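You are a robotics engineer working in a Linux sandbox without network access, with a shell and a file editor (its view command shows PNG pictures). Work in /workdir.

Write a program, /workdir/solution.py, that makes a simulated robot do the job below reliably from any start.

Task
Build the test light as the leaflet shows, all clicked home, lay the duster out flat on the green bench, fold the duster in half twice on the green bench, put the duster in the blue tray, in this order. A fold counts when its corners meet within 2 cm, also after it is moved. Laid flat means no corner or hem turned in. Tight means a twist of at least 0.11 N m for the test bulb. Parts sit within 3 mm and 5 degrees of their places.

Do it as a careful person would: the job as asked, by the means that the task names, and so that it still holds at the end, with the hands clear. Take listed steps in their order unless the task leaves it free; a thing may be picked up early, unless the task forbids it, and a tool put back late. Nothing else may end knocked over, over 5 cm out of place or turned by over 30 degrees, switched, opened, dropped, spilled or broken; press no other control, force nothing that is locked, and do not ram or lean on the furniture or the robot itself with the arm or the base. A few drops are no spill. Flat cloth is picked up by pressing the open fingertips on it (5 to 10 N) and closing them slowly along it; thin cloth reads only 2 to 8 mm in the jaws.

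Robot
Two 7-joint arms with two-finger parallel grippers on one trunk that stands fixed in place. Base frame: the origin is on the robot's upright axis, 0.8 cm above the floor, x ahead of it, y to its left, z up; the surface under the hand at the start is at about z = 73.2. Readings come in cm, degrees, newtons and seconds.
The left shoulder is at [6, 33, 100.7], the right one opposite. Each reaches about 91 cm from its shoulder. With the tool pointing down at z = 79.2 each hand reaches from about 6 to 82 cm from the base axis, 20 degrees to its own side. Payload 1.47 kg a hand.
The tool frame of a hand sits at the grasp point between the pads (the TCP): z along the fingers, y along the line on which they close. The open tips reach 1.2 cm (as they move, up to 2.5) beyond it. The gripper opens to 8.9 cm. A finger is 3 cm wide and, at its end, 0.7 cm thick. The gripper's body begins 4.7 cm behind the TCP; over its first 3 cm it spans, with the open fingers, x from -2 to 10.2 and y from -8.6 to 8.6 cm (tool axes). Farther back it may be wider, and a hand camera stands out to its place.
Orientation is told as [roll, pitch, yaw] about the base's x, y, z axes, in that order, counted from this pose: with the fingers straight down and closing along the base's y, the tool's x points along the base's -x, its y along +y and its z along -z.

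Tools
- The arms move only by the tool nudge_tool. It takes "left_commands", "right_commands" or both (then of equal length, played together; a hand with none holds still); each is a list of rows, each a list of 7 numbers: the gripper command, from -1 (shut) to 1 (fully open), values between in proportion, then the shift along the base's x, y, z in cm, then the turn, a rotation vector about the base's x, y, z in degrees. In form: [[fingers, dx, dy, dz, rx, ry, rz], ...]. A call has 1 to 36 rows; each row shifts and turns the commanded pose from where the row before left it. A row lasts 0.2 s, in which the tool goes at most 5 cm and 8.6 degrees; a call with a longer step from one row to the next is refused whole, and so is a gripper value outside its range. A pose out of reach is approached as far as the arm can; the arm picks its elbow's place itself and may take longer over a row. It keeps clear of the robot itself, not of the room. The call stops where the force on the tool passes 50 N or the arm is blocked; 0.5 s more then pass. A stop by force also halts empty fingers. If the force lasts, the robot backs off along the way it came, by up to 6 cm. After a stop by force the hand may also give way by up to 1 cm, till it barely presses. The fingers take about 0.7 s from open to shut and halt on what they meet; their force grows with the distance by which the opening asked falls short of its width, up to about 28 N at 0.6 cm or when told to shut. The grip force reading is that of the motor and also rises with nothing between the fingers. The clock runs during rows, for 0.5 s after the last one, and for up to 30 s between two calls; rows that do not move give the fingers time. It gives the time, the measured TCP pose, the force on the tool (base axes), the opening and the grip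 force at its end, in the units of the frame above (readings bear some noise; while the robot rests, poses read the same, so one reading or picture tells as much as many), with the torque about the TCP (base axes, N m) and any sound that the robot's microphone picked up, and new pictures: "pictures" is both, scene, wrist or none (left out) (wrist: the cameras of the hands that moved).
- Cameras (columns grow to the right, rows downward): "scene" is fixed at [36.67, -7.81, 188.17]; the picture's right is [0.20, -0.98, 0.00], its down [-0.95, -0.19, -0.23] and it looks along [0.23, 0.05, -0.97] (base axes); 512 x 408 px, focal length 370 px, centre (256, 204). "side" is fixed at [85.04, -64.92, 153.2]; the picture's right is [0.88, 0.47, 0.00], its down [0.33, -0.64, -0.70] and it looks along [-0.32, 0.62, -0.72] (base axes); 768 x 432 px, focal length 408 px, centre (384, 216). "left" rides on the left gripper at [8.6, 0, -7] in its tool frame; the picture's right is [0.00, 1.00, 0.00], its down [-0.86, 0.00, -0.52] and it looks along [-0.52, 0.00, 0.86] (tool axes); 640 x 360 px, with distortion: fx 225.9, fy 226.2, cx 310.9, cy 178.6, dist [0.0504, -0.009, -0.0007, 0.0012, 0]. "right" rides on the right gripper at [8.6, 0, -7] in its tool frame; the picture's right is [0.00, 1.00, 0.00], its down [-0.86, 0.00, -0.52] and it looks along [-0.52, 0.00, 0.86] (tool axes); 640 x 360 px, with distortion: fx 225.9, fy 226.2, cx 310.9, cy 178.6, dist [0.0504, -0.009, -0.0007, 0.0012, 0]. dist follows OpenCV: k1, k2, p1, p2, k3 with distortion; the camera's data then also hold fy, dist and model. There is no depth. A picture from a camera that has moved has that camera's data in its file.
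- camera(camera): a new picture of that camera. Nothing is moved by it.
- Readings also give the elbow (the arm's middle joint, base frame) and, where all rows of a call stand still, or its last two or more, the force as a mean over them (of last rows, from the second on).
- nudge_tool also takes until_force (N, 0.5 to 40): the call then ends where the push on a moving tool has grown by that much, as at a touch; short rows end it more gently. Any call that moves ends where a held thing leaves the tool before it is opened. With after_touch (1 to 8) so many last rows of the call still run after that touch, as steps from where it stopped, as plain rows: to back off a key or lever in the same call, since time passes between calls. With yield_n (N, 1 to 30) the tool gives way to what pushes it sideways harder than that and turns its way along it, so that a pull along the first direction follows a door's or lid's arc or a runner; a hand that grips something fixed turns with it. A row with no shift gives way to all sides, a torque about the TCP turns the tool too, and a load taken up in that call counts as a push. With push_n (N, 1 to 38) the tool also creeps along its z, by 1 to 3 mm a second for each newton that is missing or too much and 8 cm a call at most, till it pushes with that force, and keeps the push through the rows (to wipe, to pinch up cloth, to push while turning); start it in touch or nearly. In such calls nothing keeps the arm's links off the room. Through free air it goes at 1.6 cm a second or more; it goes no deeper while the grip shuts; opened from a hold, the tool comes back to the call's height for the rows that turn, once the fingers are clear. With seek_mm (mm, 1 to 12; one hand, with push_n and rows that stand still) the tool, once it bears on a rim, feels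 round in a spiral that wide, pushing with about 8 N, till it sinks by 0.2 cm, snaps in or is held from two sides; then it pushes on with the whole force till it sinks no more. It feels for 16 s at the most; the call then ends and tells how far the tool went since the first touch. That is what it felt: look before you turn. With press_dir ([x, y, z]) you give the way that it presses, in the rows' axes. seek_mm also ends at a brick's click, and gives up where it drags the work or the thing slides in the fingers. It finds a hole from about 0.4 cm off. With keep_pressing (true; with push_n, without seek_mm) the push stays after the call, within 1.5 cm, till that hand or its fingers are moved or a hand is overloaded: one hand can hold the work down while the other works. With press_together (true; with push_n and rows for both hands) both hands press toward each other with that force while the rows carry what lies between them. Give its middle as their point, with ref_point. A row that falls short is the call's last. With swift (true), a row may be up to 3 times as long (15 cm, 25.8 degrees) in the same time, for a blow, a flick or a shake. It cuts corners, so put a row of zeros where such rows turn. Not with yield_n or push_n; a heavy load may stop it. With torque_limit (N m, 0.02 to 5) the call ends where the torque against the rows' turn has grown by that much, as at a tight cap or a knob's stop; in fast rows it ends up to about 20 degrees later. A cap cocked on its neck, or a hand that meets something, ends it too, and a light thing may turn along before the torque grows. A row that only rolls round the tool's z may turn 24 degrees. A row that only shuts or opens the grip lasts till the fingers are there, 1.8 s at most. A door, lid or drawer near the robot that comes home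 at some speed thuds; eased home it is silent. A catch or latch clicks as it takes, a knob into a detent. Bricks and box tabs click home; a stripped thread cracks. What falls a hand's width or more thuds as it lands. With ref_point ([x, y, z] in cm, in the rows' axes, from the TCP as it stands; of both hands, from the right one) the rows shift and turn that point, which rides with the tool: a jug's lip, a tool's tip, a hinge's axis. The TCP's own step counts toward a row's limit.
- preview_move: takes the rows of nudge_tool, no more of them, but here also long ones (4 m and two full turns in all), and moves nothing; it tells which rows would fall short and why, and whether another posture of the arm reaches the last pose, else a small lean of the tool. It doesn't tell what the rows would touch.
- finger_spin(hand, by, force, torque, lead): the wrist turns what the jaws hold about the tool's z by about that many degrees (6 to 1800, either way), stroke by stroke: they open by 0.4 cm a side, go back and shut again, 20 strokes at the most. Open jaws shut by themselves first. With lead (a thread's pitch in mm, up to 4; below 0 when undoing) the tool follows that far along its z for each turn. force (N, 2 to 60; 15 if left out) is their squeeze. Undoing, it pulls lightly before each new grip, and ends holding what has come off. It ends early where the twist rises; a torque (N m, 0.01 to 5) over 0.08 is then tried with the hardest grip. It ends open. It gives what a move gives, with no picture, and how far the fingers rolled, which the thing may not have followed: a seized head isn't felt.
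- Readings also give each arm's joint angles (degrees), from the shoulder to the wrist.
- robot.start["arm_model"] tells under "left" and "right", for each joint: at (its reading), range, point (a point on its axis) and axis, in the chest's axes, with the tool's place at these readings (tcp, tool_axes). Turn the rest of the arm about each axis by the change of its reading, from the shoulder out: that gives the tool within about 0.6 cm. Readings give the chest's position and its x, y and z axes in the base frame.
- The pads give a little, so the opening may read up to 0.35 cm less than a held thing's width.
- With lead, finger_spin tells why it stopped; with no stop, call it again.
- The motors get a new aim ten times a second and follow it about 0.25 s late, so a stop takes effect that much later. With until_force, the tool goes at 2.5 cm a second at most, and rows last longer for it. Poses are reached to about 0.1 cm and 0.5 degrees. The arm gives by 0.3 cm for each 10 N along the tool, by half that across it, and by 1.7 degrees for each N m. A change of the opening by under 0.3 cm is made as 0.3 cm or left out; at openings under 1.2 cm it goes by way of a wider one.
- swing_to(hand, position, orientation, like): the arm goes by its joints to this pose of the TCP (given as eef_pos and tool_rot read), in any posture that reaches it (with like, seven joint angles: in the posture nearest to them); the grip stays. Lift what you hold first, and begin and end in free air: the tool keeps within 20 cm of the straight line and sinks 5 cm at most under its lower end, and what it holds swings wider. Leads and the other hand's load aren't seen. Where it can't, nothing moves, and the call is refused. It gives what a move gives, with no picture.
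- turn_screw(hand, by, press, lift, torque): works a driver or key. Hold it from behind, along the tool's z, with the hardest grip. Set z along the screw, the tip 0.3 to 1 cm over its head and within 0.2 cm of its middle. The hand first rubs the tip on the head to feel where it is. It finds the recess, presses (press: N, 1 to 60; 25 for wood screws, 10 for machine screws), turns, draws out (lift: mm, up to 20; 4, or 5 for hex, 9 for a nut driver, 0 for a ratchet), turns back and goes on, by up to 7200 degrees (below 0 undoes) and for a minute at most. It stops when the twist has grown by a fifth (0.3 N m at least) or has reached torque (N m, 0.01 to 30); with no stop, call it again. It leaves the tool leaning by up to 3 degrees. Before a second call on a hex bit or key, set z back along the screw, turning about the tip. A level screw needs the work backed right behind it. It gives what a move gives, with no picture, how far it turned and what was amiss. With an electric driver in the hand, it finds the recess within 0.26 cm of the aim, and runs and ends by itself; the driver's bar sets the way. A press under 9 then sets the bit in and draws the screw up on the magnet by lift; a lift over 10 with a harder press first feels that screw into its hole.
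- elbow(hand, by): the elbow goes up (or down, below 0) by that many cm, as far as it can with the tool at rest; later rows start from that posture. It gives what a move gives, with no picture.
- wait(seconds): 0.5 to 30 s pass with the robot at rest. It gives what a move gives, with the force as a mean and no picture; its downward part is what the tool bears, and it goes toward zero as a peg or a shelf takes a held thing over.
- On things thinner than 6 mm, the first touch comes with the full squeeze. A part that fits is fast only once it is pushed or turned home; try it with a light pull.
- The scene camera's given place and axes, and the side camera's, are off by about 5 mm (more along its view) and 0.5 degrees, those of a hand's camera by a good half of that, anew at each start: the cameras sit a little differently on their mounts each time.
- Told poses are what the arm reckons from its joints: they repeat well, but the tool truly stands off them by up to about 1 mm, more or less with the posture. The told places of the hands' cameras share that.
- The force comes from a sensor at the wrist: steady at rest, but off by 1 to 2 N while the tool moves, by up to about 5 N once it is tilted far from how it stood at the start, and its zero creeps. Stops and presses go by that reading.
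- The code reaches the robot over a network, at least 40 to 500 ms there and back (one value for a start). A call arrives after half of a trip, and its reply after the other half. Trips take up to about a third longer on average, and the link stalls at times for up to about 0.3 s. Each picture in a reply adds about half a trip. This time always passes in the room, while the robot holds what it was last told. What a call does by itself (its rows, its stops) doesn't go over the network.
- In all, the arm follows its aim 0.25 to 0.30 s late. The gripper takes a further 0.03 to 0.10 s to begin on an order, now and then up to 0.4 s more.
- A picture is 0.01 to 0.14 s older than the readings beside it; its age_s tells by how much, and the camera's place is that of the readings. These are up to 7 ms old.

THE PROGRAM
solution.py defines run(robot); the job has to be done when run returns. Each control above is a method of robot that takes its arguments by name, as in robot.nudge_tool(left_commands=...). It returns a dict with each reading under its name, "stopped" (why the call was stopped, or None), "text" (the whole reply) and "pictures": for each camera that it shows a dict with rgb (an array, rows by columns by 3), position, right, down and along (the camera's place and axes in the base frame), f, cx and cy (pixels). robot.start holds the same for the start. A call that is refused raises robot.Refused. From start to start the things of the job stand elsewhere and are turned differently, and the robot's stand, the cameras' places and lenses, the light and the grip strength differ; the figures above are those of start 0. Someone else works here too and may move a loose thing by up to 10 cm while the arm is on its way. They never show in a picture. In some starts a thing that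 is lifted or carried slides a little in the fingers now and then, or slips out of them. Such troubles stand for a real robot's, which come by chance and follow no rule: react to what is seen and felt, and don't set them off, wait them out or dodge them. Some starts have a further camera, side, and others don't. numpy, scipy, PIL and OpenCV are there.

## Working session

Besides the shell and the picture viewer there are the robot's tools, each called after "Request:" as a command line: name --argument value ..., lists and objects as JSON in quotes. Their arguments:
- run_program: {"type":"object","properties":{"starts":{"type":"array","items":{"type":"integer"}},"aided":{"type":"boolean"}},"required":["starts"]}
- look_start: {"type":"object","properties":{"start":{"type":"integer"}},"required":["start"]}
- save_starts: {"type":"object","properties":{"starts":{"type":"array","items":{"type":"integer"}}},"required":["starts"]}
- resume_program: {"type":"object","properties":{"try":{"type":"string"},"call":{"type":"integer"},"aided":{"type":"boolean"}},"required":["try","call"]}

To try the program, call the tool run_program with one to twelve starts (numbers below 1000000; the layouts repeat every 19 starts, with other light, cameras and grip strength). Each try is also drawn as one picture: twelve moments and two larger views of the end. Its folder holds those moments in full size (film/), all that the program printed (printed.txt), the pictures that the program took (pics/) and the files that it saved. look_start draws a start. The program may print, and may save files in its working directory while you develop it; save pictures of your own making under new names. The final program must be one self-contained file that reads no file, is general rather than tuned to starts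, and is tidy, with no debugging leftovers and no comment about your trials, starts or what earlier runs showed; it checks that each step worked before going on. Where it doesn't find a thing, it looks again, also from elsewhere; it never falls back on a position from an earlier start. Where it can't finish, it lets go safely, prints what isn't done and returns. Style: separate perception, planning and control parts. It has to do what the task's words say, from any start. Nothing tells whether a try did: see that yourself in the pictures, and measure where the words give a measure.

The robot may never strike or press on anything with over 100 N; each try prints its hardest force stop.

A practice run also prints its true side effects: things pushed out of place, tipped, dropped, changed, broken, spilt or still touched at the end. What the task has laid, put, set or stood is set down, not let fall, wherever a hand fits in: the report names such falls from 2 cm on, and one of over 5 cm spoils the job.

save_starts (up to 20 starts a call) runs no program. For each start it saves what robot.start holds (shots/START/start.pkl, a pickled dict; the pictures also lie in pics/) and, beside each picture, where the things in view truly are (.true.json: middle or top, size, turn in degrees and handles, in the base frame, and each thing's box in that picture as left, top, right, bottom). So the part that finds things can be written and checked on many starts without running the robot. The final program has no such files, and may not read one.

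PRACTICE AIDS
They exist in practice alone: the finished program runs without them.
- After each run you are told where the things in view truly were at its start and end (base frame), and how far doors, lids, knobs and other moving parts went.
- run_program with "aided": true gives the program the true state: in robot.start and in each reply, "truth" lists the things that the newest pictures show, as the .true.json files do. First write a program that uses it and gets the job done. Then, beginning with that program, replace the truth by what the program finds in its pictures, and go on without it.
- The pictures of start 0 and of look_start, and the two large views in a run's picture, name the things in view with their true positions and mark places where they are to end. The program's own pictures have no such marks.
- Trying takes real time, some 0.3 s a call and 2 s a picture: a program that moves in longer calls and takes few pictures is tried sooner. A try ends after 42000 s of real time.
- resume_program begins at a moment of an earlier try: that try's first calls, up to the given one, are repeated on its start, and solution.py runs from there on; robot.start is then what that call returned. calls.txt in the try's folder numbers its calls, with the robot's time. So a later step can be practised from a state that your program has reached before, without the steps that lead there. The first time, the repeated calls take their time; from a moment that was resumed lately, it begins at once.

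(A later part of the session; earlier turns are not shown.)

```bash
cd /workdir && cat dev/trace.py | cut -c1-260
```

```text
import traceback
def after(cls,name,fn):
    f=getattr(cls,name)
    def g(self,*a,**k):
        x=f(self,*a,**k)
        try: fn(self,x,*a,**k)
        except Exception as e: log('traceerr',name,repr(e))
        return x
    setattr(cls,name,g)
def tr(p,h):
    t=TRUTH.get(TN[p])
    return '' if t is None else 'true %s t%d'%(apply(inverse(h.frame),t['centre']),t['tilt'])
def ps(p,P): return '%s t%.0f y%.0f'%(p.middle(P),tilt_of(P),bearing(-P[:3,2]) if abs(P[2,2])<.9 else bearing(P[:3,0]))
TAG=['init']
_print=print
def print(*a,**k):
    _print(*a,**k)
    if 'file' not in k: log('PRINT #%d'%_N[0],*a)
after(Hand,'view',lambda h,v:keep(v,TAG[0],frame=h.frame,side=h.side))
after(Link,'call',lambda L,r,*a,**k:heard(r) and log('   #%d'%_N[0],heard(r)))
after(Workcell,'calibrate',lambda c,x,h,a:log('cal #%d'%_N[0],h.side,(inverse(true_frame(shot_truth(start_id()%19)))@h.frame)[:3,3],(inverse(h.told_mount)@h.mount)[:3,3]))
after(Workcell,'survey',lambda c,x,h,w=False:log('survey #%d v%d'%(_N[0],_V[0]),w,[(p.name[-4:],*p.middle(P)[:2].round().astype(int).tolist()) for p,P in c.scene.poses.items() if p not in c.scene.fitted]))
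after(Builder,'inspect',lambda b,x,p:log('inspect #%d v%d'%(_N[0],_V[0]),p.name[-6:],x,ps(p,b.scene.poses[p]),tr(p,b.hand)))
after(TransferPlanner,'step',lambda s,t,h:log(' plan',s.hand.side,t and '%.0f>%.0f w%.1f o%.1f grip%s to %s'%(180-tilt_of(t.start@t.grip),180-tilt_of(t.goal@t.grip),t.width,t.opening,t.grip[:3,3],t.goal[:2,3].round(1))))
after(Builder,'take',lambda b,x,p,t:log(' took #%d'%_N[0],b.hand.opening))
_sd=Builder.set_down
def sd(b,p,place,seat):
    TAG[0]='held'; b.hand.view(); TAG[0]=p.name[-4:]; log(' over #%d v%d'%(_N[0],_V[0]),(b.hand.pose-place)[:3,3],tr(p,b.hand)); n=_N[0]; x=_sd(b,p,place,seat); log(' set',x,_N[0]-n,(b.hand.pose-place)[:3,3],b.hand.force); return x
Builder.set_down=sd
after(Builder,'latch_holder',lambda b,x,r:log(' latch #%d'%_N[0],x))
after(Builder,'press_home',lambda b,x,p:log(' pressed #%d'%_N[0],np.array(ZS[-3:])-ZS[-4]))
ZS=[]
after(Hand,'touch',lambda h,x,p,*a,**k:ZS.extend([p[2,3],h.pose[2,3]]))
after(Hand,'bear',lambda h,x,*a,**k:ZS.append(h.pose[2,3]))
TW=[]
after(Hand,'nudge',lambda h,x,*a,**k:TW.append(h.twist) if 'twist' in k else 'torque_limit' in k and log(' stroke #%d'%_N[0],x[:30]))
after(Builder,'wring',lambda b,x,*a:(log(' wring #%d'%_N[0],x,np.array(TW[-12:])),TW.clear()))
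after(Hand,'bear',lambda h,x,f,*a,**k:f>100 and log('  bear #%d'%_N[0],f,h.force,h.pose[:3,3]))
def save_state(c,name,folder=None):
    pickle.dump(dict(hands=[(h.frame,h.mount,h.told_mount,h.is_calibrated,h.asked) for h in c.hands],parked=[h.side for h in c.parked],low=c.scene.low,high=c.scene.high,clutter=c.scene.clutter,poses={KIT.index(p):P for p,P in c.scene.poses.items()},fitted=[KIT
def load_state(robot,path):
    fix_start(robot); c=Workcell(Link(robot)); d=pickle.load(open(path,'rb'))
    for h,x in zip(c.hands,d['hands']): h.frame,h.mount,h.told_mount,h.is_calibrated,h.asked=x
    c.parked=[h for h in c.hands if h.side in d['parked']]; S=c.scene=Scene.__new__(Scene); S.low,S.high,S.clutter=d['low'],d['high'],d['clutter']; S.poses={KIT[i]:P for i,P in d['poses'].items()}; S.fitted=[KIT[i] for i in d['fitted']]; c.link.sounds+=d['soun
after(Builder,'fit',lambda b,x,p:save_state(b.cell,p.name.split()[-1]))

def corners(F): return apply(inverse(F),TRUTH['duster']['own_corners'])
def gaps(F):
    C=corners(F); return np.sort([length(a-b) for a,b in itertools.combinations(C,2)])
_TOP=[0]; LAST=[None]
after(Hand,'view',lambda h,v:LAST.__setitem__(0,v))
def looked(f,d):
    v=LAST[0]; n=len(f.folds); half=(24,18,12)[n]; c=f.place if n==0 else d.middle; k=128/half; F=f.hand.frame
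    im=v.sample(v.rgb,at_height(grid(c-half,c+half-1/k,1/k),f.level()))[::-1,::-1,::-1].copy(); C=corners(F)
    for i,p in enumerate(C): cv2.circle(im,(int((c[1]+half-p[1])*k),int((c[0]+half-p[0])*k)),2,[(0,0,255),(255,0,0),(0,0,0),(255,255,255)][i],1)
    G=gaps(F); tag='%d #%d f%d %.2f'%(start_id(),_N[0],n,[TRUTH['duster']['lies_open'],G[1],G[-1]][n]); cv2.putText(im,tag,(3,250),0,.5,(255,255,255),1); cv2.imwrite('top%02d.png'%_TOP[0],im); _TOP[0]+=1
    more=''
    if n: A=d.axes(f.folds[0]); more='%s %s %s'%(np.diff(d.spans(A[0]))[[0,-1],0].round(1),np.diff(d.spans(A[1]))[[0,-1],0].round(1),np.r_[A@(C[:,:2]-d.middle).T,C.T[2:]].round(1).tolist())
    log('look',tag,'v%d'%_V[0],int(is_folded(d,f.folds) if n else is_flat(d,False)),'a%.2f'%(d.area/DUSTER_SIDE**2*2**n),d.middle.round(1),more,*(['oh%.1f/%.1f'%(f.scene.low[0]-d.ends(BACK,0)[0,0],-22.5-np.sort(C[:,0])[1])] if n and d.ends(BACK,0)[0,0]<-22 els
    save_state(f.cell,'c%d'%_N[0],{k:v for k,v in f.__dict__.items() if k not in('cell','scene','hand','planner')})
after(Folder,'look',looked)
after(Folder,'__init__',lambda f,x,c:log('folder #%d'%_N[0],f.place,f.scene.tray[:2,3],f.scene.low,f.scene.high))

def after_static(cls,name,fn):
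    f=getattr(cls,name)
    def g(*a,**k):
        x=f(*a,**k)
        try: fn(x,*a,**k)
        except Exception as e: log('traceerr',name,repr(e))
        return x
    setattr(cls,name,staticmethod(g))
def near(h,n=1):
    C=corners(h.frame); p=apply(h.pose,[0,0,2.45]); return C[np.argsort(length(C-p))[:n]]
def slid(t,x,st):
    if len(t.hands)>1: log('  at edge #%d'%_N[0],*[near(h)[0].round(1) for h in t.hands],*[h.read('wrist_force')[2] for h in t.hands])
after(Team,'slide',slid)
def hemlog(x,t,c,w):
    C=corners(t.hands[0].frame); C=C[C[:,2]<4]; C=C[np.argsort(-C[:,1])]
    log('  hem #%d'%_N[0],c.hem.round(),x.round(1).tolist(),'true',(C-at_height(c.hem,0)).round(1).tolist(),*([apply(inverse(h.pose),near(h)[0]).round(1) for h in t.hands] if w>20 else []))
after_static(Folder,'find_hem',hemlog)
def glided(t,x,P,W,step):
    h=t.hands[0]; C=corners(h.frame); p=apply(h.pose,[0,0,2.45])
    if step<1 and len(W)>4: log('  scoop #%d'%_N[0],h.side[0],*[k.opening for k in t.hands],'y%.0f'%p[1],'z',*np.sort(C[:,2])[::-1].round(1)[:(C[:,2]>1).sum()]); cv2.imwrite('shot%03d_scoop.png'%_N[0],cv2.resize(h.view().rgb[60:360,110:510,::-1],(267,200),inte
after(Team,'glide',glided)
def ds(c): return ' '.join('%s%s%d:%d/%d:%d>%d%s'%(s.hand.side[0],'+-'[s.facing<0],s.roll,s.last_roll,s.lean,s.last_lean,round(np.degrees(np.arctan2(p[:2,2]@c.along,-p[2,2]))),'r'*int(abs(abs(np.degrees(np.arcsin(p[:2,2]@heading(bearing(c.along)+90))))-abs(s.l
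_th=Folder.take_hem
def th(f,t,c): log('  plan',ds(c)); _th(f,t,c)
Folder.take_hem=th
after(Link,'call',lambda L,r,n,**k:n=='nudge_tool' and 'short' in r['text'] and log('   #%d'%_N[0],'SHORT',extra(r)[:300]))
after(Link,'call',lambda L,r,n,**k:n=='elbow' and log('   elbow #%d'%_N[0],k['hand'][0],np.array(r[k['hand']+'_joint angles']).round().astype(int)))
```

```bash
cd /workdir && for k in 3 22 41 60 79 98 117 136 155 174 193; do ls runs/1[3-7]*_start$k/c[0-9][0-9][0-9].state 2>/dev/null | tail -1; done; grep -n "def fix_start" -A8 dev/*.py src/*.py build.sh| cut -c1-240 | head -12
```

```text
runs/141_start60/c695.state
runs/158_start79/c757.state
runs/162_start98/c672.state
dev/hooks.py:39:def fix_start(robot):
dev/hooks.py-40-    """resume support"""
dev/hooks.py-41-    d=pickle.load(open(f'/workdir/shots/{start_id()%19}/start.pkl','rb'))
dev/hooks.py-42-    if 'arm_model' not in robot.start or robot.start.get('clock',1)>0:
dev/hooks.py-43-        r=robot.wait(seconds=1); r['arm_model']=d['arm_model']
dev/hooks.py-44-        r['pictures']={c:robot.camera(camera=c)['pictures'][c] for c in('left','right','scene')}
dev/hooks.py-45-        robot.start=r
dev/hooks.py-46-def rig(robot):
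dev/hooks.py-47-    fix_start(robot)
--
dev/lib.py:2457:def fix_start(robot):
dev/lib.py-2458-    """resume support"""
```

```bash
cd /workdir && cat > dev/v.py <<'E'
QUIT[0]=False; LIMIT[0]=500
def run(robot):
    c=load_state(robot,'/workdir/runs/162_start98/c672.state'); S=c.scene; S.fitted=list(KIT); S.poses={p:TIGHT_BULB if p is BULB else p.seat for p in KIT}
    F=true_frame(shot_truth(212))
    for h in c.hands: h.frame=F; h.mount=h.told_mount
    c.parked=[c.right]
    try:
        f=Folder(c); f.folds=FOLDS; f.last_seen=np.array([-15,20.]); f.finish()
    except Done: pass
    except Exception as e: log('EXC',repr(e),[(f.name,f.lineno) for f in traceback.extract_tb(e.__traceback__) if f.name!='g'][-6:])
FOLDS=[np.array([0,1.]),np.array([-1.,0])]
def moved(t,x,*a,**k):
    h=t.hands[0]
    if h.opening<.6: h.view(); log('    carry',apply(inverse(h.pose),corners(h.frame)).round(1).tolist())
after(Team,'move',moved); after(Team,'glide',moved)
E
./build.sh dev/trace.py dev/x1.py dev/v.py
```

```text
(no output)
```

Request:
resume_program --try "185_start212" --call 607 --aided true

```text
start 212: the program ran to its end; ended at 1296 s after 60 calls; force stops 0; side effects: none; picture: runs/187_start212/film.png
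truly, at the start (base frame, cm): skirt ring middle [58.5, -18.9, 75.0], turned 69.0 degrees; bulb holder middle [63.5, 11.7, 76.1], turned -37.0 degrees; test bulb middle [75.1, 2.7, 76.0], turned 40.0 degrees; switch module middle [65.4, -0.3, 75.2], turned 173.0 degrees; fuse bridge middle [55.7, -10.9, 74.8], turned -163.0 degrees; pilot neon middle [52.4, -5.1, 74.8], turned -121.0 degrees; probe terminal middle [82.8, -27.8, 74.8], turned 73.0 degrees; duster middle [67.5, 21.6, 76.0], its own corners [[64.5, 31.3, 74.1], [61.4, 21.5, 74.2], [67.3, 20.0, 77.3], [77.1, 22.6, 74.3]], 27% lying open; green bench top [80.2, -28.3, 74.1], turned -97.0 degrees; blue tray top [74.4, 46.5, 74.5], turned -97.0 degrees; folded beige shorts middle [61.8, -40.7, 76.5], turned -96.0 degrees; solder reel middle [65.3, -38.6, 78.4], turned -97.0 degrees; folded beige shorts middle [59.7, -41.9, 74.8], turned -98.0 degrees; red tape middle [57.8, -46.2, 78.2], turned -97.0 degrees
truly, at the end (base frame, cm): skirt ring middle [70.8, -3.3, 79.0], turned 168.0 degrees; bulb holder middle [70.7, -3.3, 78.3], turned -92.0 degrees; test bulb middle [70.7, -3.3, 82.0], turned 153.0 degrees; switch module middle [70.0, -8.9, 77.4], turned -97.0 degrees; fuse bridge middle [71.3, -14.4, 77.4], turned 83.0 degrees; pilot neon middle [67.6, -12.1, 77.3], turned 88.0 degrees; probe terminal middle [76.9, -17.6, 74.8], turned -33.0 degrees; duster middle [74.6, 46.3, 74.8], its own corners [[67.2, 40.0, 74.7], [67.8, 43.1, 74.8], [66.2, 43.2, 74.9], [75.0, 46.5, 74.9]], 29% lying open; green bench top [80.2, -28.3, 74.1], turned -97.0 degrees; blue tray top [74.3, 46.5, 74.5], turned -97.0 degrees; blue tray middle [74.3, 46.5, 75.5], turned -97.0 degrees; red tape middle [57.8, -46.2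, 78.2], turned -97.0 degrees; folded beige shorts middle [61.8, -40.7, 76.5], turned -96.0 degrees; folded beige shorts middle [59.7, -41.9, 74.8], turned -98.0 degrees; solder reel middle [65.3, -38.6, 78.4], turned -97.0 degrees
```

```bash
cd /workdir && cut -c1-260 runs/187_start212/log.txt
```

```text
1020 folder #12 [-1.6  26.88] [-2.47 54.75] [-22.6 -60. ] [47.5 68.6]
1030 look 212 #20 f2 9.53 v6 1 a1.11 [-15.2  23.9] [15.1 11.5] [11.9 14.2] [[-5.0, -5.6, -8.1, 0.2], [-8.3, -5.0, -5.5, -0.9], [0.1, 0.1, 0.0, 0.6]] oh-0.5/-12.4
1092 look 212 #32 f2 9.51 v8 1 a1.14 [-16.6  25.6] [15.2 11.6] [12.4 14.4] [[-4.9, -5.6, -7.7, 0.1], [-7.9, -4.7, -5.3, -0.1], [0.1, 0.2, -1.0, 0.5]] oh1.4/-0.2
1103   plan l-10:0/25:10>18 w-0 c6
1119   scoop #40 l 0.35 y23 z 2.7 2.6 2.6
1124     carry [[4.5, 0.1, 1.2], [1.2, -0.0, 1.2], [1.6, 0.1, 1.2], [-3.0, -4.4, 4.3]]
1174     carry [[4.4, 0.3, 1.0], [1.2, -0.1, 1.3], [1.7, 0.1, 1.3], [-3.4, -0.5, 7.1]]
1206 look 212 #53 f2 10.16 v15 1 a1.09 [-2.8 55. ] [15.1 12.6] [ 3.3 14.5] [[-4.1, -4.6, -6.2, 1.0], [-8.4, -5.3, -5.8, 0.4], [0.6, 0.7, 0.8, 0.8]]
```

```bash
cd /workdir && ./build.sh && python - <<'E'
import sys; sys.path.insert(0,'dev')
from col import *
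F=true_frame(shot_truth(212)); ims=[]
for n,c in ((661,(-15,24)),(678,(-17,24)),(685,(-17,24)),(695,(-2,54))):
    v=pv('runs/185_start212/pics/%d_left.png'%n).placed_in(F); c=np.array(c)
    im=v.sample(v.rgb,at_height(grid(c-11,c+11-.07,.07),.4))[::-1,::-1,::-1].copy()[:310,:310].astype(float)
    g=im[...,2]; m=np.median(g[100:200,100:200]); im=np.clip(128+(g-m)*3,0,255).astype(np.uint8)
    ims.append(im)
cv2.imwrite('m.png',np.hstack(ims))
E
```

```text
(no output)
```

View /workdir/m.png

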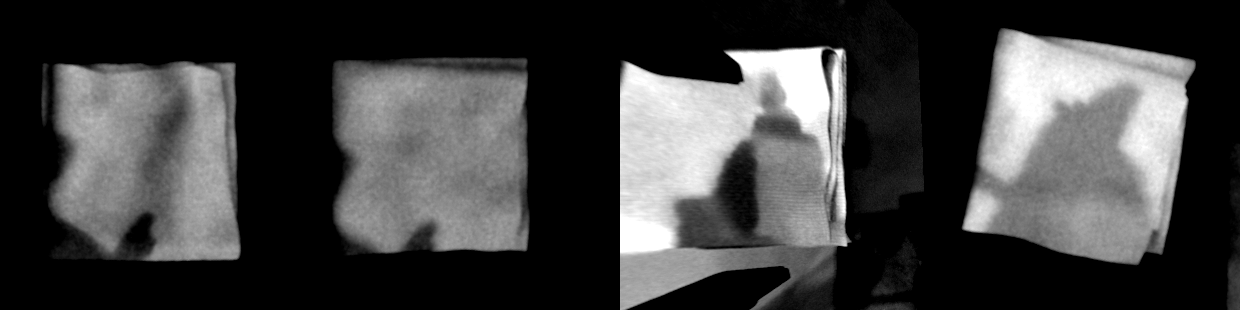

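```bash
cd /workdir && cmp solution.py runs/185_start212/solution.py && echo same; python -c "print([(k,k%19) for k in range(215,228)])"
```

```text
same
[(215, 6), (216, 7), (217, 8), (218, 9), (219, 10), (220, 11), (221, 12), (222, 13), (223, 14), (224, 15), (225, 16), (226, 17), (227, 18)]
```

Request:
run_program --starts '[215,216,217,218,219,220,221,222,223,224,225,227]'

```text
start 215: the program ran to its end; ended at 1333 s after 662 calls; force stops 0; side effects: none; picture: runs/188_start215/film.png
truly, at the start (base frame, cm): skirt ring middle [47.5, -4.3, 74.7], turned 3.0 degrees; bulb holder middle [40.4, -2.6, 75.8], turned -11.0 degrees; test bulb middle [72.0, 1.7, 75.8], turned 21.0 degrees; switch module middle [41.1, -23.0, 75.0], turned 96.0 degrees; fuse bridge middle [62.0, 1.8, 74.5], turned -10.0 degrees; pilot neon middle [47.3, 10.0, 74.5], turned 140.0 degrees; probe terminal middle [36.1, -18.9, 74.5], turned -36.0 degrees; duster middle [52.6, 18.7, 75.7], its own corners [[45.4, 25.4, 73.9], [49.7, 16.0, 74.0], [53.0, 5.6, 77.4], [63.3, 25.9, 73.9]], 36% lying open; green bench top [67.9, -27.5, 73.8], turned -87.0 degrees; blue tray top [49.5, 45.3, 74.2], turned -87.0 degrees; solder reel middle [55.0, -40.1, 78.2], turned -87.0 degrees; folded beige shorts middle [51.9, -42.8, 76.2], turned -86.0 degrees; folded beige shorts middle [50.1, -44.4, 74.6], turned -89.0 degrees; blue tray middle [49.5, 45.3, 75.2], turned -87.0 degrees; red tape middle [48.9, -48.9, 78.0], turned -87.0 degrees
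truly, at the end (base frame, cm): skirt ring middle [54.4, -4.4, 78.7], turned 93.0 degrees; bulb holder middle [54.3, -4.4, 78.0], turned 80.0 degrees; test bulb middle [54.3, -4.4, 81.8], turned 152.0 degrees; switch module middle [54.6, -10.1, 77.2], turned -87.0 degrees; fuse bridge middle [56.9, -15.3, 77.1], turned 93.0 degrees; pilot neon middle [52.8, -13.7, 77.1], turned -145.0 degrees; probe terminal middle [52.9, -16.6, 77.1], turned 166.0 degrees; duster middle [50.3, 43.6, 74.5], its own corners [[42.8, 38.7, 74.4], [43.2, 38.5, 74.5], [42.6, 38.7, 74.5], [42.8, 38.5, 74.3]], 26% lying open; green bench top [67.9, -27.5, 73.8], turned -87.0 degrees; blue tray top [49.5, 45.3, 74.2], turned -87.0 degrees; red tape middle [48.9, -48.9, 78.0], turned -87.0 degrees; blue tray middle [49.5, 45.3, 75.2], turned -87.0 degrees; folded beige shorts middle [51.9, -42.8, 76.2], turned -86.0 degrees; folded beige shorts middle [50.1, -44.4, 74.6], turned -89.0 degrees; solder reel middle [55.0, -40.1, 78.2], turned -87.0 degrees; dish middle [73.8, -45.2, 74.9], turned -87.0 degrees

start 216: the program ran to its end; ended at 1565 s after 758 calls; force stops 0; side effects: none; picture: runs/188_start216/film.png
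truly, at the start (base frame, cm): skirt ring middle [47.0, 3.4, 75.3], turned 119.0 degrees; bulb holder middle [46.3, -4.8, 76.4], turned 66.0 degrees; test bulb middle [66.3, 1.5, 76.3], turned -125.0 degrees; switch module middle [52.9, -5.7, 75.6], turned 42.0 degrees; fuse bridge middle [78.1, -13.1, 75.1], turned 59.0 degrees; pilot neon middle [70.1, -20.6, 75.1], turned -152.0 degrees; probe terminal middle [70.7, -11.9, 75.1], turned -110.0 degrees; duster middle [55.4, 21.6, 76.3], its own corners [[44.8, 24.7, 74.5], [52.3, 17.6, 74.5], [59.9, 9.3, 75.6], [58.6, 29.7, 74.6]], 32% lying open; green bench top [77.3, -24.1, 74.4], turned -79.0 degrees; blue tray top [48.9, 45.3, 74.8], turned -79.0 degrees; red tape middle [61.4, -48.0, 78.6], turned -79.0 degrees; folded beige shorts middle [63.5, -41.6, 76.8], turned -78.0 degrees; folded beige shorts middle [61.9, -43.4, 75.2], turned -81.0 degrees; blue tray middle [48.9, 45.3, 75.8], turned -79.0 degrees; solder reel middle [66.2, -38.4, 78.7], turned -79.0 degrees; grey shorts middle [76.3, -81.7, 77.8], its own corners (two of the hem, then the upper outer ends) [[71.7, -81.5, 74.5], [74.9, -94.2, 74.5], [85.2, -92.1, 75.0], [84.9, -77.0, 74.6]], the middle of its top edge [79.7, -88.8, 74.5], 18% lying open
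truly, at the end (base frame, cm): skirt ring middle [60.6, -3.1, 79.3], turned -171.0 degrees; bulb holder middle [60.6, -3.2, 78.6], turned 140.0 degrees; test bulb middle [60.6, -3.2, 82.3], turned 89.0 degrees; switch module middle [61.6, -8.8, 77.8], turned 101.0 degrees; fuse bridge middle [64.6, -13.6, 77.7], turned -80.0 degrees; pilot neon middle [60.3, -12.6, 77.7], turned 43.0 degrees; probe terminal middle [60.9, -15.5, 77.7], turned -64.0 degrees; duster middle [49.5, 45.3, 75.3], its own corners [[44.7, 37.5, 75.2], [44.2, 38.1, 75.0], [44.3, 37.8, 74.9], [44.2, 38.0, 75.4]], 26% lying open; green bench top [77.3, -24.1, 74.4], turned -79.0 degrees; blue tray top [48.9, 45.3, 74.8], turned -79.0 degrees; blue tray middle [48.9, 45.3, 75.8], turned -79.0 degrees; red tape middle [61.4, -48.0, 78.6], turned -79.0 degrees; folded beige shorts middle [63.5, -41.6, 76.8], turned -78.0 degrees; folded beige shorts middle [61.9, -43.4, 75.2], turned -81.0 degrees; solder reel middle [66.2, -38.4, 78.7], turned -79.0 degrees
The pilot neon: it isn't in the fingers; looking again.
The pilot neon: it isn't in the fingers; looking again.

start 217: the program ran to its end; ended at 1488 s after 763 calls; force stops 0; side effects: none; picture: runs/188_start217/film.png
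truly, at the start (base frame, cm): skirt ring middle [42.4, 8.3, 75.9], turned 146.0 degrees; bulb holder middle [40.4, -16.7, 77.0], turned 95.0 degrees; test bulb middle [59.8, -1.3, 76.9], turned 77.0 degrees; switch module middle [43.1, -6.6, 76.1], turned -167.0 degrees; fuse bridge middle [72.6, -8.4, 75.7], turned -174.0 degrees; pilot neon middle [74.3, -25.4, 75.7], turned -142.0 degrees; probe terminal middle [64.0, 7.9, 75.7], turned -40.0 degrees; duster middle [51.1, 13.9, 76.9], its own corners [[43.7, 21.1, 75.0], [48.2, 12.1, 75.1], [53.3, 9.7, 78.1], [55.9, 21.2, 75.0]], 29% lying open; green bench top [66.9, -23.2, 75.0], turned -88.0 degrees; blue tray top [48.8, 49.6, 75.4], turned -88.0 degrees; solder reel middle [53.9, -35.8, 79.3], turned -88.0 degrees; folded beige shorts middle [50.7, -38.5, 77.4], turned -86.0 degrees; folded beige shorts middle [48.9, -40.0, 75.7], turned -89.0 degrees; red tape middle [47.7, -44.5, 79.1], turned -88.0 degrees
truly, at the end (base frame, cm): skirt ring middle [53.4, 0.0, 79.9], turned -135.0 degrees; bulb holder middle [53.4, 0.0, 79.2], turned -173.0 degrees; test bulb middle [53.4, 0.0, 82.9], turned 140.0 degrees; switch module middle [53.6, -5.7, 78.3], turned -87.0 degrees; fuse bridge middle [55.8, -11.0, 78.3], turned -87.0 degrees; pilot neon middle [51.8, -9.3, 78.2], turned 148.0 degrees; probe terminal middle [51.9, -12.3, 78.3], turned 123.0 degrees; duster middle [49.5, 50.5, 75.7], its own corners [[41.9, 55.7, 75.5], [43.3, 55.4, 75.6], [42.3, 56.1, 76.6], [42.1, 55.3, 75.4]], 26% lying open; green bench top [66.9, -23.2, 75.0], turned -88.0 degrees; blue tray top [48.8, 49.6, 75.4], turned -88.0 degrees; red tape middle [47.7, -44.5, 79.1], turned -88.0 degrees; blue tray middle [48.8, 49.6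, 76.4], turned -88.0 degrees; folded beige shorts middle [50.7, -38.5, 77.4], turned -86.0 degrees; solder reel middle [53.9, -35.8, 79.3], turned -88.0 degrees; folded beige shorts middle [48.9, -40.0, 75.7], turned -89.0 degrees; dish middle [72.6, -41.0, 76.1], turned -88.0 degrees
The probe terminal: it isn't in the fingers; looking again.
The pilot neon: it has moved; looking again.

start 218: the program ran to its end; ended at 1235 s after 682 calls; force stops 0; side effects: none; picture: runs/188_start218/film.png
truly, at the start (base frame, cm): skirt ring middle [46.0, -1.6, 75.0], turned -144.0 degrees; bulb holder middle [36.9, -9.4, 76.1], turned 153.0 degrees; test bulb middle [67.5, -9.0, 76.0], turned -64.0 degrees; switch module middle [44.0, 12.4, 75.3], turned -145.0 degrees; fuse bridge middle [73.1, -0.4, 74.8], turned 132.0 degrees; pilot neon middle [60.5, -20.3, 74.8], turned 128.0 degrees; probe terminal middle [68.5, -22.6, 74.8], turned 56.0 degrees; duster middle [60.7, 22.8, 76.0], its own corners [[53.8, 29.5, 74.9], [56.8, 21.3, 74.4], [60.6, 17.7, 77.6], [65.5, 29.3, 74.2]], 26% lying open; green bench top [63.3, -26.4, 74.1], turned -104.0 degrees; blue tray top [66.3, 48.5, 74.5], turned -104.0 degrees; solder reel middle [47.3, -34.9, 78.4], turned -104.0 degrees; folded beige shorts middle [43.5, -36.6, 76.5], turned -103.0 degrees; folded beige shorts middle [41.4, -37.6, 74.9], turned -105.0 degrees; red tape middle [39.0, -41.6, 78.3], turned -104.0 degrees; dish middle [63.9, -45.1, 75.2], turned -104.0 degrees
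truly, at the end (base frame, cm): skirt ring middle [56.8, -0.4, 79.0], turned -77.0 degrees; bulb holder middle [56.8, -0.5, 78.3], turned -136.0 degrees; test bulb middle [56.8, -0.5, 82.0], turned 130.0 degrees; switch module middle [55.5, -6.0, 77.5], turned 76.0 degrees; fuse bridge middle [56.1, -11.6, 77.4], turned -104.0 degrees; pilot neon middle [52.7, -8.9, 77.4], turned -126.0 degrees; probe terminal middle [52.0, -11.8, 77.4], turned -61.0 degrees; duster middle [67.2, 47.8, 74.8], its own corners [[58.9, 43.9, 74.8], [58.8, 44.0, 74.7], [58.8, 43.7, 74.6], [59.1, 44.4, 75.0]], 26% lying open; green bench top [63.3, -26.4, 74.1], turned -104.0 degrees; blue tray top [66.3, 48.5, 74.5], turned -104.0 degrees; red tape middle [39.0, -41.6, 78.3], turned -104.0 degrees; solder reel middle [47.3, -34.9, 78.4], turned -104.0 degrees; folded beige shorts middle [43.5, -36.6, 76.5], turned -103.0 degrees; folded beige shorts middle [41.4, -37.6, 74.9], turned -105.0 degrees; dish middle [63.9, -45.1, 75.2], turned -104.0 degrees; blue tray middle [66.3, 48.5, 75.5], turned -104.0 degrees
The bulb holder: stopped (right hand): the held thing left the tool; the commanded pose is now the measured one; looking again.
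The test bulb: it isn't in the fingers; looking again.

start 219: the program ran to its end; ended at 1295 s after 711 calls; force stops 0; side effects: none; picture: runs/188_start219/film.png
truly, at the start (base frame, cm): skirt ring middle [42.9, -14.4, 74.2], turned -165.0 degrees; bulb holder middle [73.3, -5.7, 75.3], turned 55.0 degrees; test bulb middle [46.6, 0.5, 75.2], turned 160.0 degrees; switch module middle [69.5, -13.2, 74.5], turned 115.0 degrees; fuse bridge middle [62.4, 3.1, 74.0], turned 36.0 degrees; pilot neon middle [49.5, -9.0, 74.0], turned 156.0 degrees; probe terminal middle [60.5, -23.7, 74.0], turned 92.0 degrees; duster middle [54.9, 20.9, 75.0], its own corners [[49.1, 29.4, 73.4], [50.1, 19.6, 73.5], [55.7, 14.1, 75.7], [60.2, 25.5, 73.4]], 30% lying open; green bench top [65.2, -29.4, 73.3], turned -98.0 degrees; blue tray top [61.2, 45.5, 73.7], turned -98.0 degrees; solder reel middle [50.1, -39.3, 77.6], turned -98.0 degrees; folded beige shorts middle [46.5, -41.3, 75.7], turned -97.0 degrees; folded beige shorts middle [44.5, -42.5, 74.1], turned -100.0 degrees; blue tray middle [61.2, 45.5, 74.7], turned -98.0 degrees; red tape middle [42.4, -46.7, 77.5], turned -98.0 degrees
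truly, at the end (base frame, cm): skirt ring middle [56.3, -4.1, 78.2], turned -76.0 degrees; bulb holder middle [56.3, -4.1, 77.5], turned 149.0 degrees; test bulb middle [56.3, -4.1, 81.2], turned 75.0 degrees; switch module middle [55.5, -9.7, 76.7], turned -98.0 degrees; fuse bridge middle [56.7, -15.3, 76.6], turned 83.0 degrees; pilot neon middle [53.0, -12.9, 76.6], turned -65.0 degrees; probe terminal middle [52.6, -15.9, 76.6], turned -130.0 degrees; duster middle [62.4, 44.7, 74.0], its own corners [[54.2, 40.0, 74.0], [54.4, 40.6, 73.9], [54.3, 40.4, 73.8], [54.5, 40.5, 74.1]], 26% lying open; green bench top [65.2, -29.4, 73.3], turned -98.0 degrees; blue tray top [61.2, 45.5, 73.7], turned -98.0 degrees; red tape middle [42.4, -46.7, 77.5], turned -98.0 degrees; folded beige shorts middle [46.5, -41.3, 75.7], turned -97.0 degrees; solder reel middle [50.1, -39.3, 77.6], turned -98.0 degrees; folded beige shorts middle [44.5, -42.5, 74.1], turned -100.0 degrees; blue tray middle [61.2, 45.5, 74.7], turned -98.0 degrees; dish middle [67.5, -47.9, 74.4], turned -98.0 degrees

start 220: the program ran to its end; ended at 1382 s after 716 calls; force stops 0; side effects: none; picture: runs/188_start220/film.png
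truly, at the start (base frame, cm): skirt ring middle [35.9, -21.2, 74.1], turned 96.0 degrees; bulb holder middle [44.4, -2.1, 75.2], turned -153.0 degrees; test bulb middle [34.5, -3.5, 75.1], turned 70.0 degrees; switch module middle [68.8, -32.8, 74.3], turned 175.0 degrees; fuse bridge middle [61.7, -29.8, 73.9], turned 31.0 degrees; pilot neon middle [65.5, -24.1, 73.9], turned 109.0 degrees; probe terminal middle [40.8, -16.2, 73.9], turned 130.0 degrees; duster middle [57.9, 16.5, 74.7], its own corners [[50.1, 24.4, 74.1], [51.9, 14.6, 73.3], [54.8, 2.4, 75.5], [66.1, 21.0, 73.3]], 36% lying open; green bench top [59.5, -35.9, 73.2], turned -101.0 degrees; blue tray top [59.2, 39.1, 73.6], turned -101.0 degrees; solder reel middle [43.9, -45.1, 77.5], turned -101.0 degrees; folded beige shorts middle [40.2, -46.9, 75.6], turned -100.0 degrees; folded beige shorts middle [38.0, -48.0, 73.9], turned -103.0 degrees; red tape middle [35.8, -52.1, 77.3], turned -101.0 degrees; dish middle [60.8, -54.6, 74.3], turned -101.0 degrees
truly, at the end (base frame, cm): skirt ring middle [51.8, -10.2, 78.1], turned 176.0 degrees; bulb holder middle [51.9, -10.2, 77.4], turned -64.0 degrees; test bulb middle [51.9, -10.2, 81.1], turned 136.0 degrees; switch module middle [50.7, -15.8, 76.5], turned -101.0 degrees; fuse bridge middle [51.7, -21.4, 76.5], turned 79.0 degrees; pilot neon middle [48.1, -18.9, 76.4], turned 1.0 degrees; probe terminal middle [47.5, -21.8, 76.5], turned -102.0 degrees; duster middle [60.1, 39.8, 73.9], its own corners [[53.6, 46.3, 74.0], [54.1, 47.0, 73.9], [54.2, 46.9, 73.7], [54.8, 46.8, 73.6]], 26% lying open; green bench top [59.5, -35.9, 73.2], turned -101.0 degrees; blue tray top [59.2, 39.1, 73.6], turned -101.0 degrees; red tape middle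 [35.8, -52.1, 77.3], turned -101.0 degrees; solder reel middle [43.9, -45.1, 77.5], turned -101.0 degrees; folded beige shorts middle [40.2, -46.9, 75.6], turned -100.0 degrees; blue tray middle [59.2, 39.1, 74.6], turned -101.0 degrees; folded beige shorts middle [38.0, -48.0, 73.9], turned -103.0 degrees; dish middle [60.8, -54.6, 74.3], turned -101.0 degrees
The fuse bridge: it isn't in the fingers; looking again.

start 221: the program ran to its end; ended at 1199 s after 695 calls; force stops 0; side effects: none; picture: runs/188_start221/film.png
truly, at the start (base frame, cm): skirt ring middle [38.7, -24.3, 74.2], turned -28.0 degrees; bulb holder middle [60.7, -13.9, 75.3], turned -117.0 degrees; test bulb middle [69.2, -13.1, 75.2], turned 78.0 degrees; switch module middle [48.0, -17.3, 74.4], turned -175.0 degrees; fuse bridge middle [55.5, 4.9, 74.0], turned 29.0 degrees; pilot neon middle [69.2, -2.9, 74.0], turned -84.0 degrees; probe terminal middle [38.8, -2.8, 74.0], turned 172.0 degrees; duster middle [53.1, 16.5, 74.9], its own corners [[43.3, 20.3, 73.3], [48.2, 11.2, 73.4], [52.7, 5.4, 73.3], [59.4, 22.8, 73.4]], 35% lying open; green bench top [69.0, -25.7, 73.3], turned -79.0 degrees; blue tray top [40.4, 43.6, 73.7], turned -79.0 degrees; blue tray middle [40.4, 43.6, 74.7], turned -79.0 degrees; solder reel middle [58.0, -40.0, 77.6], turned -79.0 degrees; folded beige shorts middle [55.2, -43.2, 75.7], turned -78.0 degrees; folded beige shorts middle [53.7, -45.0, 74.0], turned -81.0 degrees; red tape middle [53.2, -49.6, 77.4], turned -79.0 degrees
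truly, at the end (base frame, cm): skirt ring middle [52.2, -4.8, 78.2], turned 110.0 degrees; bulb holder middle [52.2, -4.8, 77.5], turned -24.0 degrees; test bulb middle [52.2, -4.8, 81.2], turned 111.0 degrees; switch module middle [53.3, -10.4, 76.6], turned -79.0 degrees; fuse bridge middle [56.2, -15.2, 76.6], turned 101.0 degrees; pilot neon middle [52.0, -14.2, 76.5], turned -108.0 degrees; probe terminal middle [52.5, -17.1, 76.6], turned 2.0 degrees; duster middle [40.3, 43.8, 73.9], its own corners [[35.7, 35.4, 74.0], [38.8, 39.0, 73.9], [35.5, 36.3, 74.6], [36.1, 36.0, 73.9]], 26% lying open; green bench top [69.0, -25.7, 73.3], turned -79.0 degrees; blue tray top [40.4, 43.6, 73.7], turned -79.0 degrees; red tape middle [53.2, -49.6, 77.4], turned -79.0 degrees; blue tray middle [40.4, 43.6, 74.7], turned -79.0 degrees; folded beige shorts middle [55.2, -43.2, 75.7], turned -78.0 degrees; solder reel middle [58.0, -40.0, 77.6], turned -79.0 degrees; folded beige shorts middle [53.7, -45.0, 74.0], turned -81.0 degrees; dish middle [77.3, -42.4, 74.4], turned -79.0 degrees
The fuse bridge: swing_to was refused: it found no way there; nothing moved; looking again.

start 222: the program ran to its end; ended at 1416 s after 760 calls; force stops 0; side effects: none; picture: runs/188_start222/film.png
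truly, at the start (base frame, cm): skirt ring middle [44.8, 17.8, 73.9], turned 63.0 degrees; bulb holder middle [45.7, -5.9, 75.0], turned -135.0 degrees; test bulb middle [68.5, -9.5, 75.0], turned -145.0 degrees; switch module middle [42.1, 3.1, 74.2], turned -56.0 degrees; fuse bridge middle [74.6, 16.6, 73.7], turned 82.0 degrees; pilot neon middle [62.9, 12.9, 73.7], turned -58.0 degrees; probe terminal middle [51.3, -3.5, 73.7], turned 153.0 degrees; duster middle [53.4, 31.2, 75.3], its own corners [[45.1, 31.8, 73.1], [50.7, 27.1, 73.2], [53.4, 28.1, 77.3], [58.7, 40.9, 73.1]], 26% lying open; green bench top [71.8, -16.1, 73.0], turned -85.0 degrees; blue tray top [51.1, 56.0, 73.4], turned -85.0 degrees; solder reel middle [59.3, -29.1, 77.4], turned -85.0 degrees; folded beige shorts middle [56.2, -31.9, 75.4], turned -84.0 degrees; folded beige shorts middle [54.5, -33.5, 73.8], turned -87.0 degrees; red tape middle [53.5, -38.1, 77.2], turned -85.0 degrees
truly, at the end (base frame, cm): skirt ring middle [57.5, 6.5, 77.9], turned 135.0 degrees; bulb holder middle [57.5, 6.6, 77.2], turned -63.0 degrees; test bulb middle [57.5, 6.6, 81.0], turned 52.0 degrees; switch module middle [57.9, 0.9, 76.4], turned -86.0 degrees; fuse bridge middle [60.3, -4.2, 76.3], turned -86.0 degrees; pilot neon middle [56.2, -2.8, 76.3], turned 107.0 degrees; probe terminal middle [56.4, -5.8, 76.3], turned -163.0 degrees; duster middle [51.5, 55.2, 73.8], its own corners [[45.9, 48.4, 73.7], [45.3, 48.8, 73.6], [45.2, 48.5, 73.5], [45.3, 48.5, 73.8]], 25% lying open; green bench top [71.8, -16.1, 73.0], turned -85.0 degrees; blue tray top [51.1, 56.0, 73.4], turned -85.0 degrees; red tape middle [53.5, -38.1, 77.2], turned -85.0 degrees; folded beige shorts middle [56.2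, -31.9, 75.4], turned -84.0 degrees; solder reel middle [59.3, -29.1, 77.4], turned -85.0 degrees; folded beige shorts middle [54.5, -33.5, 73.8], turned -87.0 degrees; blue tray middle [51.1, 56.0, 74.4], turned -85.0 degrees; dish middle [78.2, -33.6, 74.1], turned -85.0 degrees
The duster: its hem wasn't caught well; looking again.

start 223: the program ran to its end; ended at 1413 s after 827 calls; force stops 0; side effects: none; picture: runs/188_start223/film.png
truly, at the start (base frame, cm): skirt ring middle [37.0, -24.7, 75.8], turned 80.0 degrees; bulb holder middle [64.5, -8.6, 76.9], turned -143.0 degrees; test bulb middle [70.1, -20.8, 76.7], turned 147.0 degrees; switch module middle [44.7, -21.5, 76.0], turned -136.0 degrees; fuse bridge middle [71.9, -13.7, 75.6], turned -174.0 degrees; pilot neon middle [58.8, -35.2, 75.6], turned -47.0 degrees; probe terminal middle [67.3, -30.9, 75.6], turned -88.0 degrees; duster middle [55.6, 7.5, 76.5], its own corners [[47.0, 13.5, 74.9], [50.4, 4.1, 74.9], [54.2, -4.2, 76.2], [63.9, 14.2, 74.9]], 32% lying open; green bench top [65.5, -41.6, 74.9], turned -94.0 degrees; blue tray top [55.8, 32.8, 75.3], turned -94.0 degrees; solder reel middle [51.2, -52.6, 79.2], turned -94.0 degrees; folded beige shorts middle [47.7, -55.0, 77.3], turned -93.0 degrees; folded beige shorts middle [45.8, -56.3, 75.6], turned -95.0 degrees; red tape middle [44.1, -60.6, 79.0], turned -94.0 degrees; blue tray middle [55.8, 32.8, 76.3], turned -94.0 degrees; dish middle [69.2, -59.9, 76.0], turned -94.0 degrees
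truly, at the end (base frame, cm): skirt ring middle [54.7, -17.1, 79.8], turned 169.0 degrees; bulb holder middle [54.7, -17.1, 79.1], turned -64.0 degrees; test bulb middle [54.7, -17.1, 82.8], turned 104.0 degrees; switch module middle [54.3, -22.8, 78.2], turned -94.0 degrees; fuse bridge middle [55.9, -28.2, 78.2], turned 86.0 degrees; pilot neon middle [52.1, -26.1, 78.1], turned -30.0 degrees; probe terminal middle [51.8, -29.1, 78.2], turned -125.0 degrees; duster middle [54.6, 32.1, 75.5], its own corners [[61.3, 25.8, 75.4], [61.5, 26.5, 75.4], [61.8, 26.2, 75.3], [61.4, 26.5, 75.8]], 26% lying open; green bench top [65.5, -41.6, 74.9], turned -94.0 degrees; blue tray top [55.8, 32.8, 75.3], turned -94.0 degrees; red tape middle [44.1, -60.6, 79.0], turned -94.0 degrees; folded beige shorts middle [47.7, -55.0, 77.3], turned -93.0 degrees; solder reel middle [51.2, -52.6, 79.2], turned -94.0 degrees; blue tray middle [55.8, 32.8, 76.3], turned -94.0 degrees; folded beige shorts middle [45.8, -56.3, 75.6], turned -95.0 degrees; dish middle [69.2, -59.9, 76.0], turned -94.0 degrees
The bulb holder: stopped (right hand): the held thing left the tool; the commanded pose is now the measured one; looking again.

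start 224: the program ran to its end; ended at 1192 s after 622 calls; force stops 0; side effects: none; picture: runs/188_start224/film.png
truly, at the start (base frame, cm): skirt ring middle [40.3, -15.8, 74.1], turned 154.0 degrees; bulb holder middle [47.6, -14.9, 75.2], turned 41.0 degrees; test bulb middle [71.5, -17.4, 75.1], turned -80.0 degrees; switch module middle [42.3, 3.6, 74.3], turned 33.0 degrees; fuse bridge middle [72.3, 3.3, 73.9], turned 74.0 degrees; pilot neon middle [53.0, -0.2, 73.9], turned -151.0 degrees; probe terminal middle [78.1, 6.5, 73.9], turned 135.0 degrees; duster middle [60.0, 13.0, 75.3], its own corners [[52.0, 18.4, 73.2], [55.0, 9.6, 73.3], [57.7, 8.0, 78.0], [62.5, 18.9, 73.2]], 23% lying open; green bench top [68.7, -27.0, 73.2], turned -97.0 degrees; blue tray top [62.6, 47.8, 73.6], turned -97.0 degrees; solder reel middle [53.9, -37.3, 77.5], turned -97.0 degrees; folded beige shorts middle [50.4, -39.4, 75.6], turned -96.0 degrees; folded beige shorts middle [48.3, -40.7, 73.9], turned -98.0 degrees; red tape middle [46.5, -44.9, 77.4], turned -97.0 degrees
truly, at the end (base frame, cm): skirt ring middle [59.2, -2.0, 78.1], turned -115.0 degrees; bulb holder middle [59.1, -2.0, 77.4], turned 130.0 degrees; test bulb middle [59.1, -2.0, 81.1], turned 92.0 degrees; switch module middle [58.5, -7.6, 76.5], turned -97.0 degrees; fuse bridge middle [59.8, -13.1, 76.5], turned -97.0 degrees; pilot neon middle [56.1, -10.8, 76.4], turned -42.0 degrees; probe terminal middle [55.7, -13.8, 76.5], turned -126.0 degrees; duster middle [63.1, 46.9, 73.9], its own corners [[55.1, 42.5, 74.1], [55.4, 42.1, 74.0], [55.2, 42.0, 73.6], [55.4, 42.6, 74.2]], 26% lying open; green bench top [68.7, -27.0, 73.2], turned -97.0 degrees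; blue tray top [62.6, 47.8, 73.6], turned -97.0 degrees; red tape middle [46.5, -44.9, 77.4], turned -97.0 degrees; folded beige shorts middle [50.4, -39.4, 75.6], turned -96.0 degrees; solder reel middle [53.9, -37.3, 77.5], turned -97.0 degrees; folded beige shorts middle [48.3, -40.7, 73.9], turned -98.0 degrees; blue tray middle [62.6, 47.8, 74.6], turned -97.0 degrees; dish middle [71.6, -45.4, 74.3], turned -97.0 degrees

start 225: the program ran to its end; ended at 1760 s after 1020 calls; force stops 2, the hardest at 67 N; side effects: none; picture: runs/188_start225/film.png
truly, at the start (base frame, cm): skirt ring middle [36.4, 0.4, 75.1], turned -64.0 degrees; bulb holder middle [54.6, 24.3, 76.2], turned 142.0 degrees; test bulb middle [41.4, 13.3, 76.1], turned 180.0 degrees; switch module middle [35.3, 30.5, 75.4], turned 71.0 degrees; fuse bridge middle [44.9, 21.2, 74.9], turned 59.0 degrees; pilot neon middle [65.0, 25.9, 74.9], turned 72.0 degrees; probe terminal middle [67.9, 19.6, 74.9], turned -24.0 degrees; duster middle [48.5, 39.1, 75.8], its own corners [[38.8, 40.5, 74.3], [46.3, 34.9, 74.3], [50.8, 37.5, 77.3], [50.8, 50.3, 74.5]], 29% lying open; green bench top [67.2, -4.9, 74.2], turned -78.0 degrees; blue tray top [36.8, 63.7, 74.6], turned -78.0 degrees; solder reel middle [56.6, -19.5, 78.6], turned -78.0 degrees; blue tray middle [36.8, 63.7, 75.6], turned -78.0 degrees; folded beige shorts middle [54.0, -22.7, 76.6], turned -76.0 degrees; folded beige shorts middle [52.5, -24.5, 75.0], turned -79.0 degrees; red tape middle [52.1, -29.2, 78.4], turned -78.0 degrees; leaflet middle [80.5, 25.6, 87.5], turned -78.0 degrees
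truly, at the end (base frame, cm): skirt ring middle [49.9, 15.6, 79.1], turned 9.0 degrees; bulb holder middle [49.9, 15.6, 78.4], turned -145.0 degrees; test bulb middle [49.9, 15.6, 82.2], turned 97.0 degrees; switch module middle [51.2, 10.0, 77.6], turned -77.0 degrees; fuse bridge middle [54.3, 5.3, 77.5], turned -77.0 degrees; pilot neon middle [50.0, 6.2, 77.5], turned -89.0 degrees; probe terminal middle [50.6, 3.3, 77.5], turned -5.0 degrees; duster middle [37.6, 63.3, 75.1], its own corners [[31.7, 57.1, 74.9], [32.7, 56.6, 74.9], [31.4, 55.9, 74.8], [31.7, 56.2, 74.7]], 26% lying open; green bench top [67.2, -4.9, 74.2], turned -78.0 degrees; blue tray top [36.8, 63.7, 74.6], turned -78.0 degrees; red tape middle [52.1, -29.2, 78.4], turned -78.0 degrees; blue tray middle [36.8, 63.7, 75.6], turned -78.0 degrees; folded beige shorts middle [54.0, -22.7, 76.6], turned -76.0 degrees; folded beige shorts middle [52.5, -24.5, 75.0], turned -79.0 degrees; solder reel middle [56.6, -19.5, 78.6], turned -78.0 degrees; dish middle [76.0, -21.4, 75.3], turned -78.0 degrees
The probe terminal: stopped (left hand): the force on the tool passed its limit at 67 N (the readings are from after the stop); the commanded pose is now the measured one; looking again.
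The probe terminal: stopped (left hand): the force on the tool passed its limit at 50 N (the readings are from after the stop); the commanded pose is now the measured one; looking again.

start 227: the program ran to its end; ended at 1254 s after 609 calls; force stops 0; side effects: none; picture: runs/188_start227/film.png
truly, at the start (base frame, cm): skirt ring middle [39.2, -20.0, 74.1], turned -164.0 degrees; bulb holder middle [57.1, -4.7, 75.2], turned -81.0 degrees; test bulb middle [68.7, -20.5, 75.1], turned -95.0 degrees; switch module middle [51.4, -2.7, 74.3], turned 167.0 degrees; fuse bridge middle [40.7, -5.2, 73.9], turned -162.0 degrees; pilot neon middle [46.8, -15.8, 73.9], turned 110.0 degrees; probe terminal middle [62.4, -30.7, 73.9], turned 97.0 degrees; duster middle [58.7, 15.2, 75.1], its own corners [[51.6, 22.6, 73.2], [53.3, 13.7, 73.3], [58.7, 11.4, 76.4], [65.3, 20.8, 73.2]], 26% lying open; green bench top [66.4, -36.7, 73.2], turned -98.0 degrees; blue tray top [62.1, 38.2, 73.6], turned -98.0 degrees; solder reel middle [51.3, -46.6, 77.5], turned -98.0 degrees; folded beige shorts middle [47.8, -48.7, 75.6], turned -97.0 degrees; folded beige shorts middle [45.7, -49.9, 73.9], turned -100.0 degrees; red tape middle [43.7, -54.1, 77.4], turned -98.0 degrees; leaflet middle [84.3, -23.0, 86.5], turned -102.0 degrees; dish middle [68.8, -55.2, 74.3], turned -98.0 degrees
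truly, at the end (base frame, cm): skirt ring middle [57.4, -11.5, 78.1], turned -98.0 degrees; bulb holder middle [57.4, -11.5, 77.4], turned -15.0 degrees; test bulb middle [57.4, -11.5, 81.1], turned 10.0 degrees; switch module middle [56.6, -17.1, 76.5], turned -98.0 degrees; fuse bridge middle [57.8, -22.6, 76.5], turned 82.0 degrees; pilot neon middle [54.1, -20.3, 76.4], turned 149.0 degrees; probe terminal middle [53.7, -23.2, 76.5], turned -125.0 degrees; duster middle [62.9, 38.8, 73.9], its own corners [[56.8, 45.3, 73.8], [56.8, 45.9, 73.7], [56.7, 46.1, 73.6], [56.8, 45.0, 74.0]], 26% lying open; green bench top [66.4, -36.7, 73.2], turned -98.0 degrees; blue tray top [62.1, 38.2, 73.6], turned -98.0 degrees; red tape middle [43.7, -54.1, 77.4], turned -98.0 degrees; folded beige shorts middle [47.8, -48.7, 75.6], turned -97.0 degrees; blue tray middle [62.1, 38.2, 74.6], turned -98.0 degrees; solder reel middle [51.3, -46.6, 77.5], turned -98.0 degrees; folded beige shorts middle [45.7, -49.9, 73.9], turned -100.0 degrees; dish middle [68.8, -55.2, 74.3], turned -98.0 degrees
```

```bash
cd /workdir && cat > dev/lastp.py <<'E'
import cv2,numpy as np,glob,sys
r=sys.argv[1].replace(':','_start'); a,b=map(int,sys.argv[2:4])
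fs=sorted(glob.glob('runs/%s/pics/*_[lr]*.png'%r),key=lambda f:int(f.split('/')[-1].split('_')[0]))[a:b or None]
ims=[]
for f in fs:
    im=cv2.imread(f)[:320,110:510]; im=cv2.resize(im,(225,180),interpolation=cv2.INTER_AREA); cv2.putText(im,f.split('/')[-1][:-4],(3,15),0,.5,(255,255,255),1); ims.append(im)
while len(ims)%6: ims.append(0*ims[0])
cv2.imwrite('m.png',np.vstack([np.hstack(ims[i:i+6]) for i in range(0,len(ims),6)]))
E
python dev/lastp.py 188:221 -24 0
```

```text
(no output)
```

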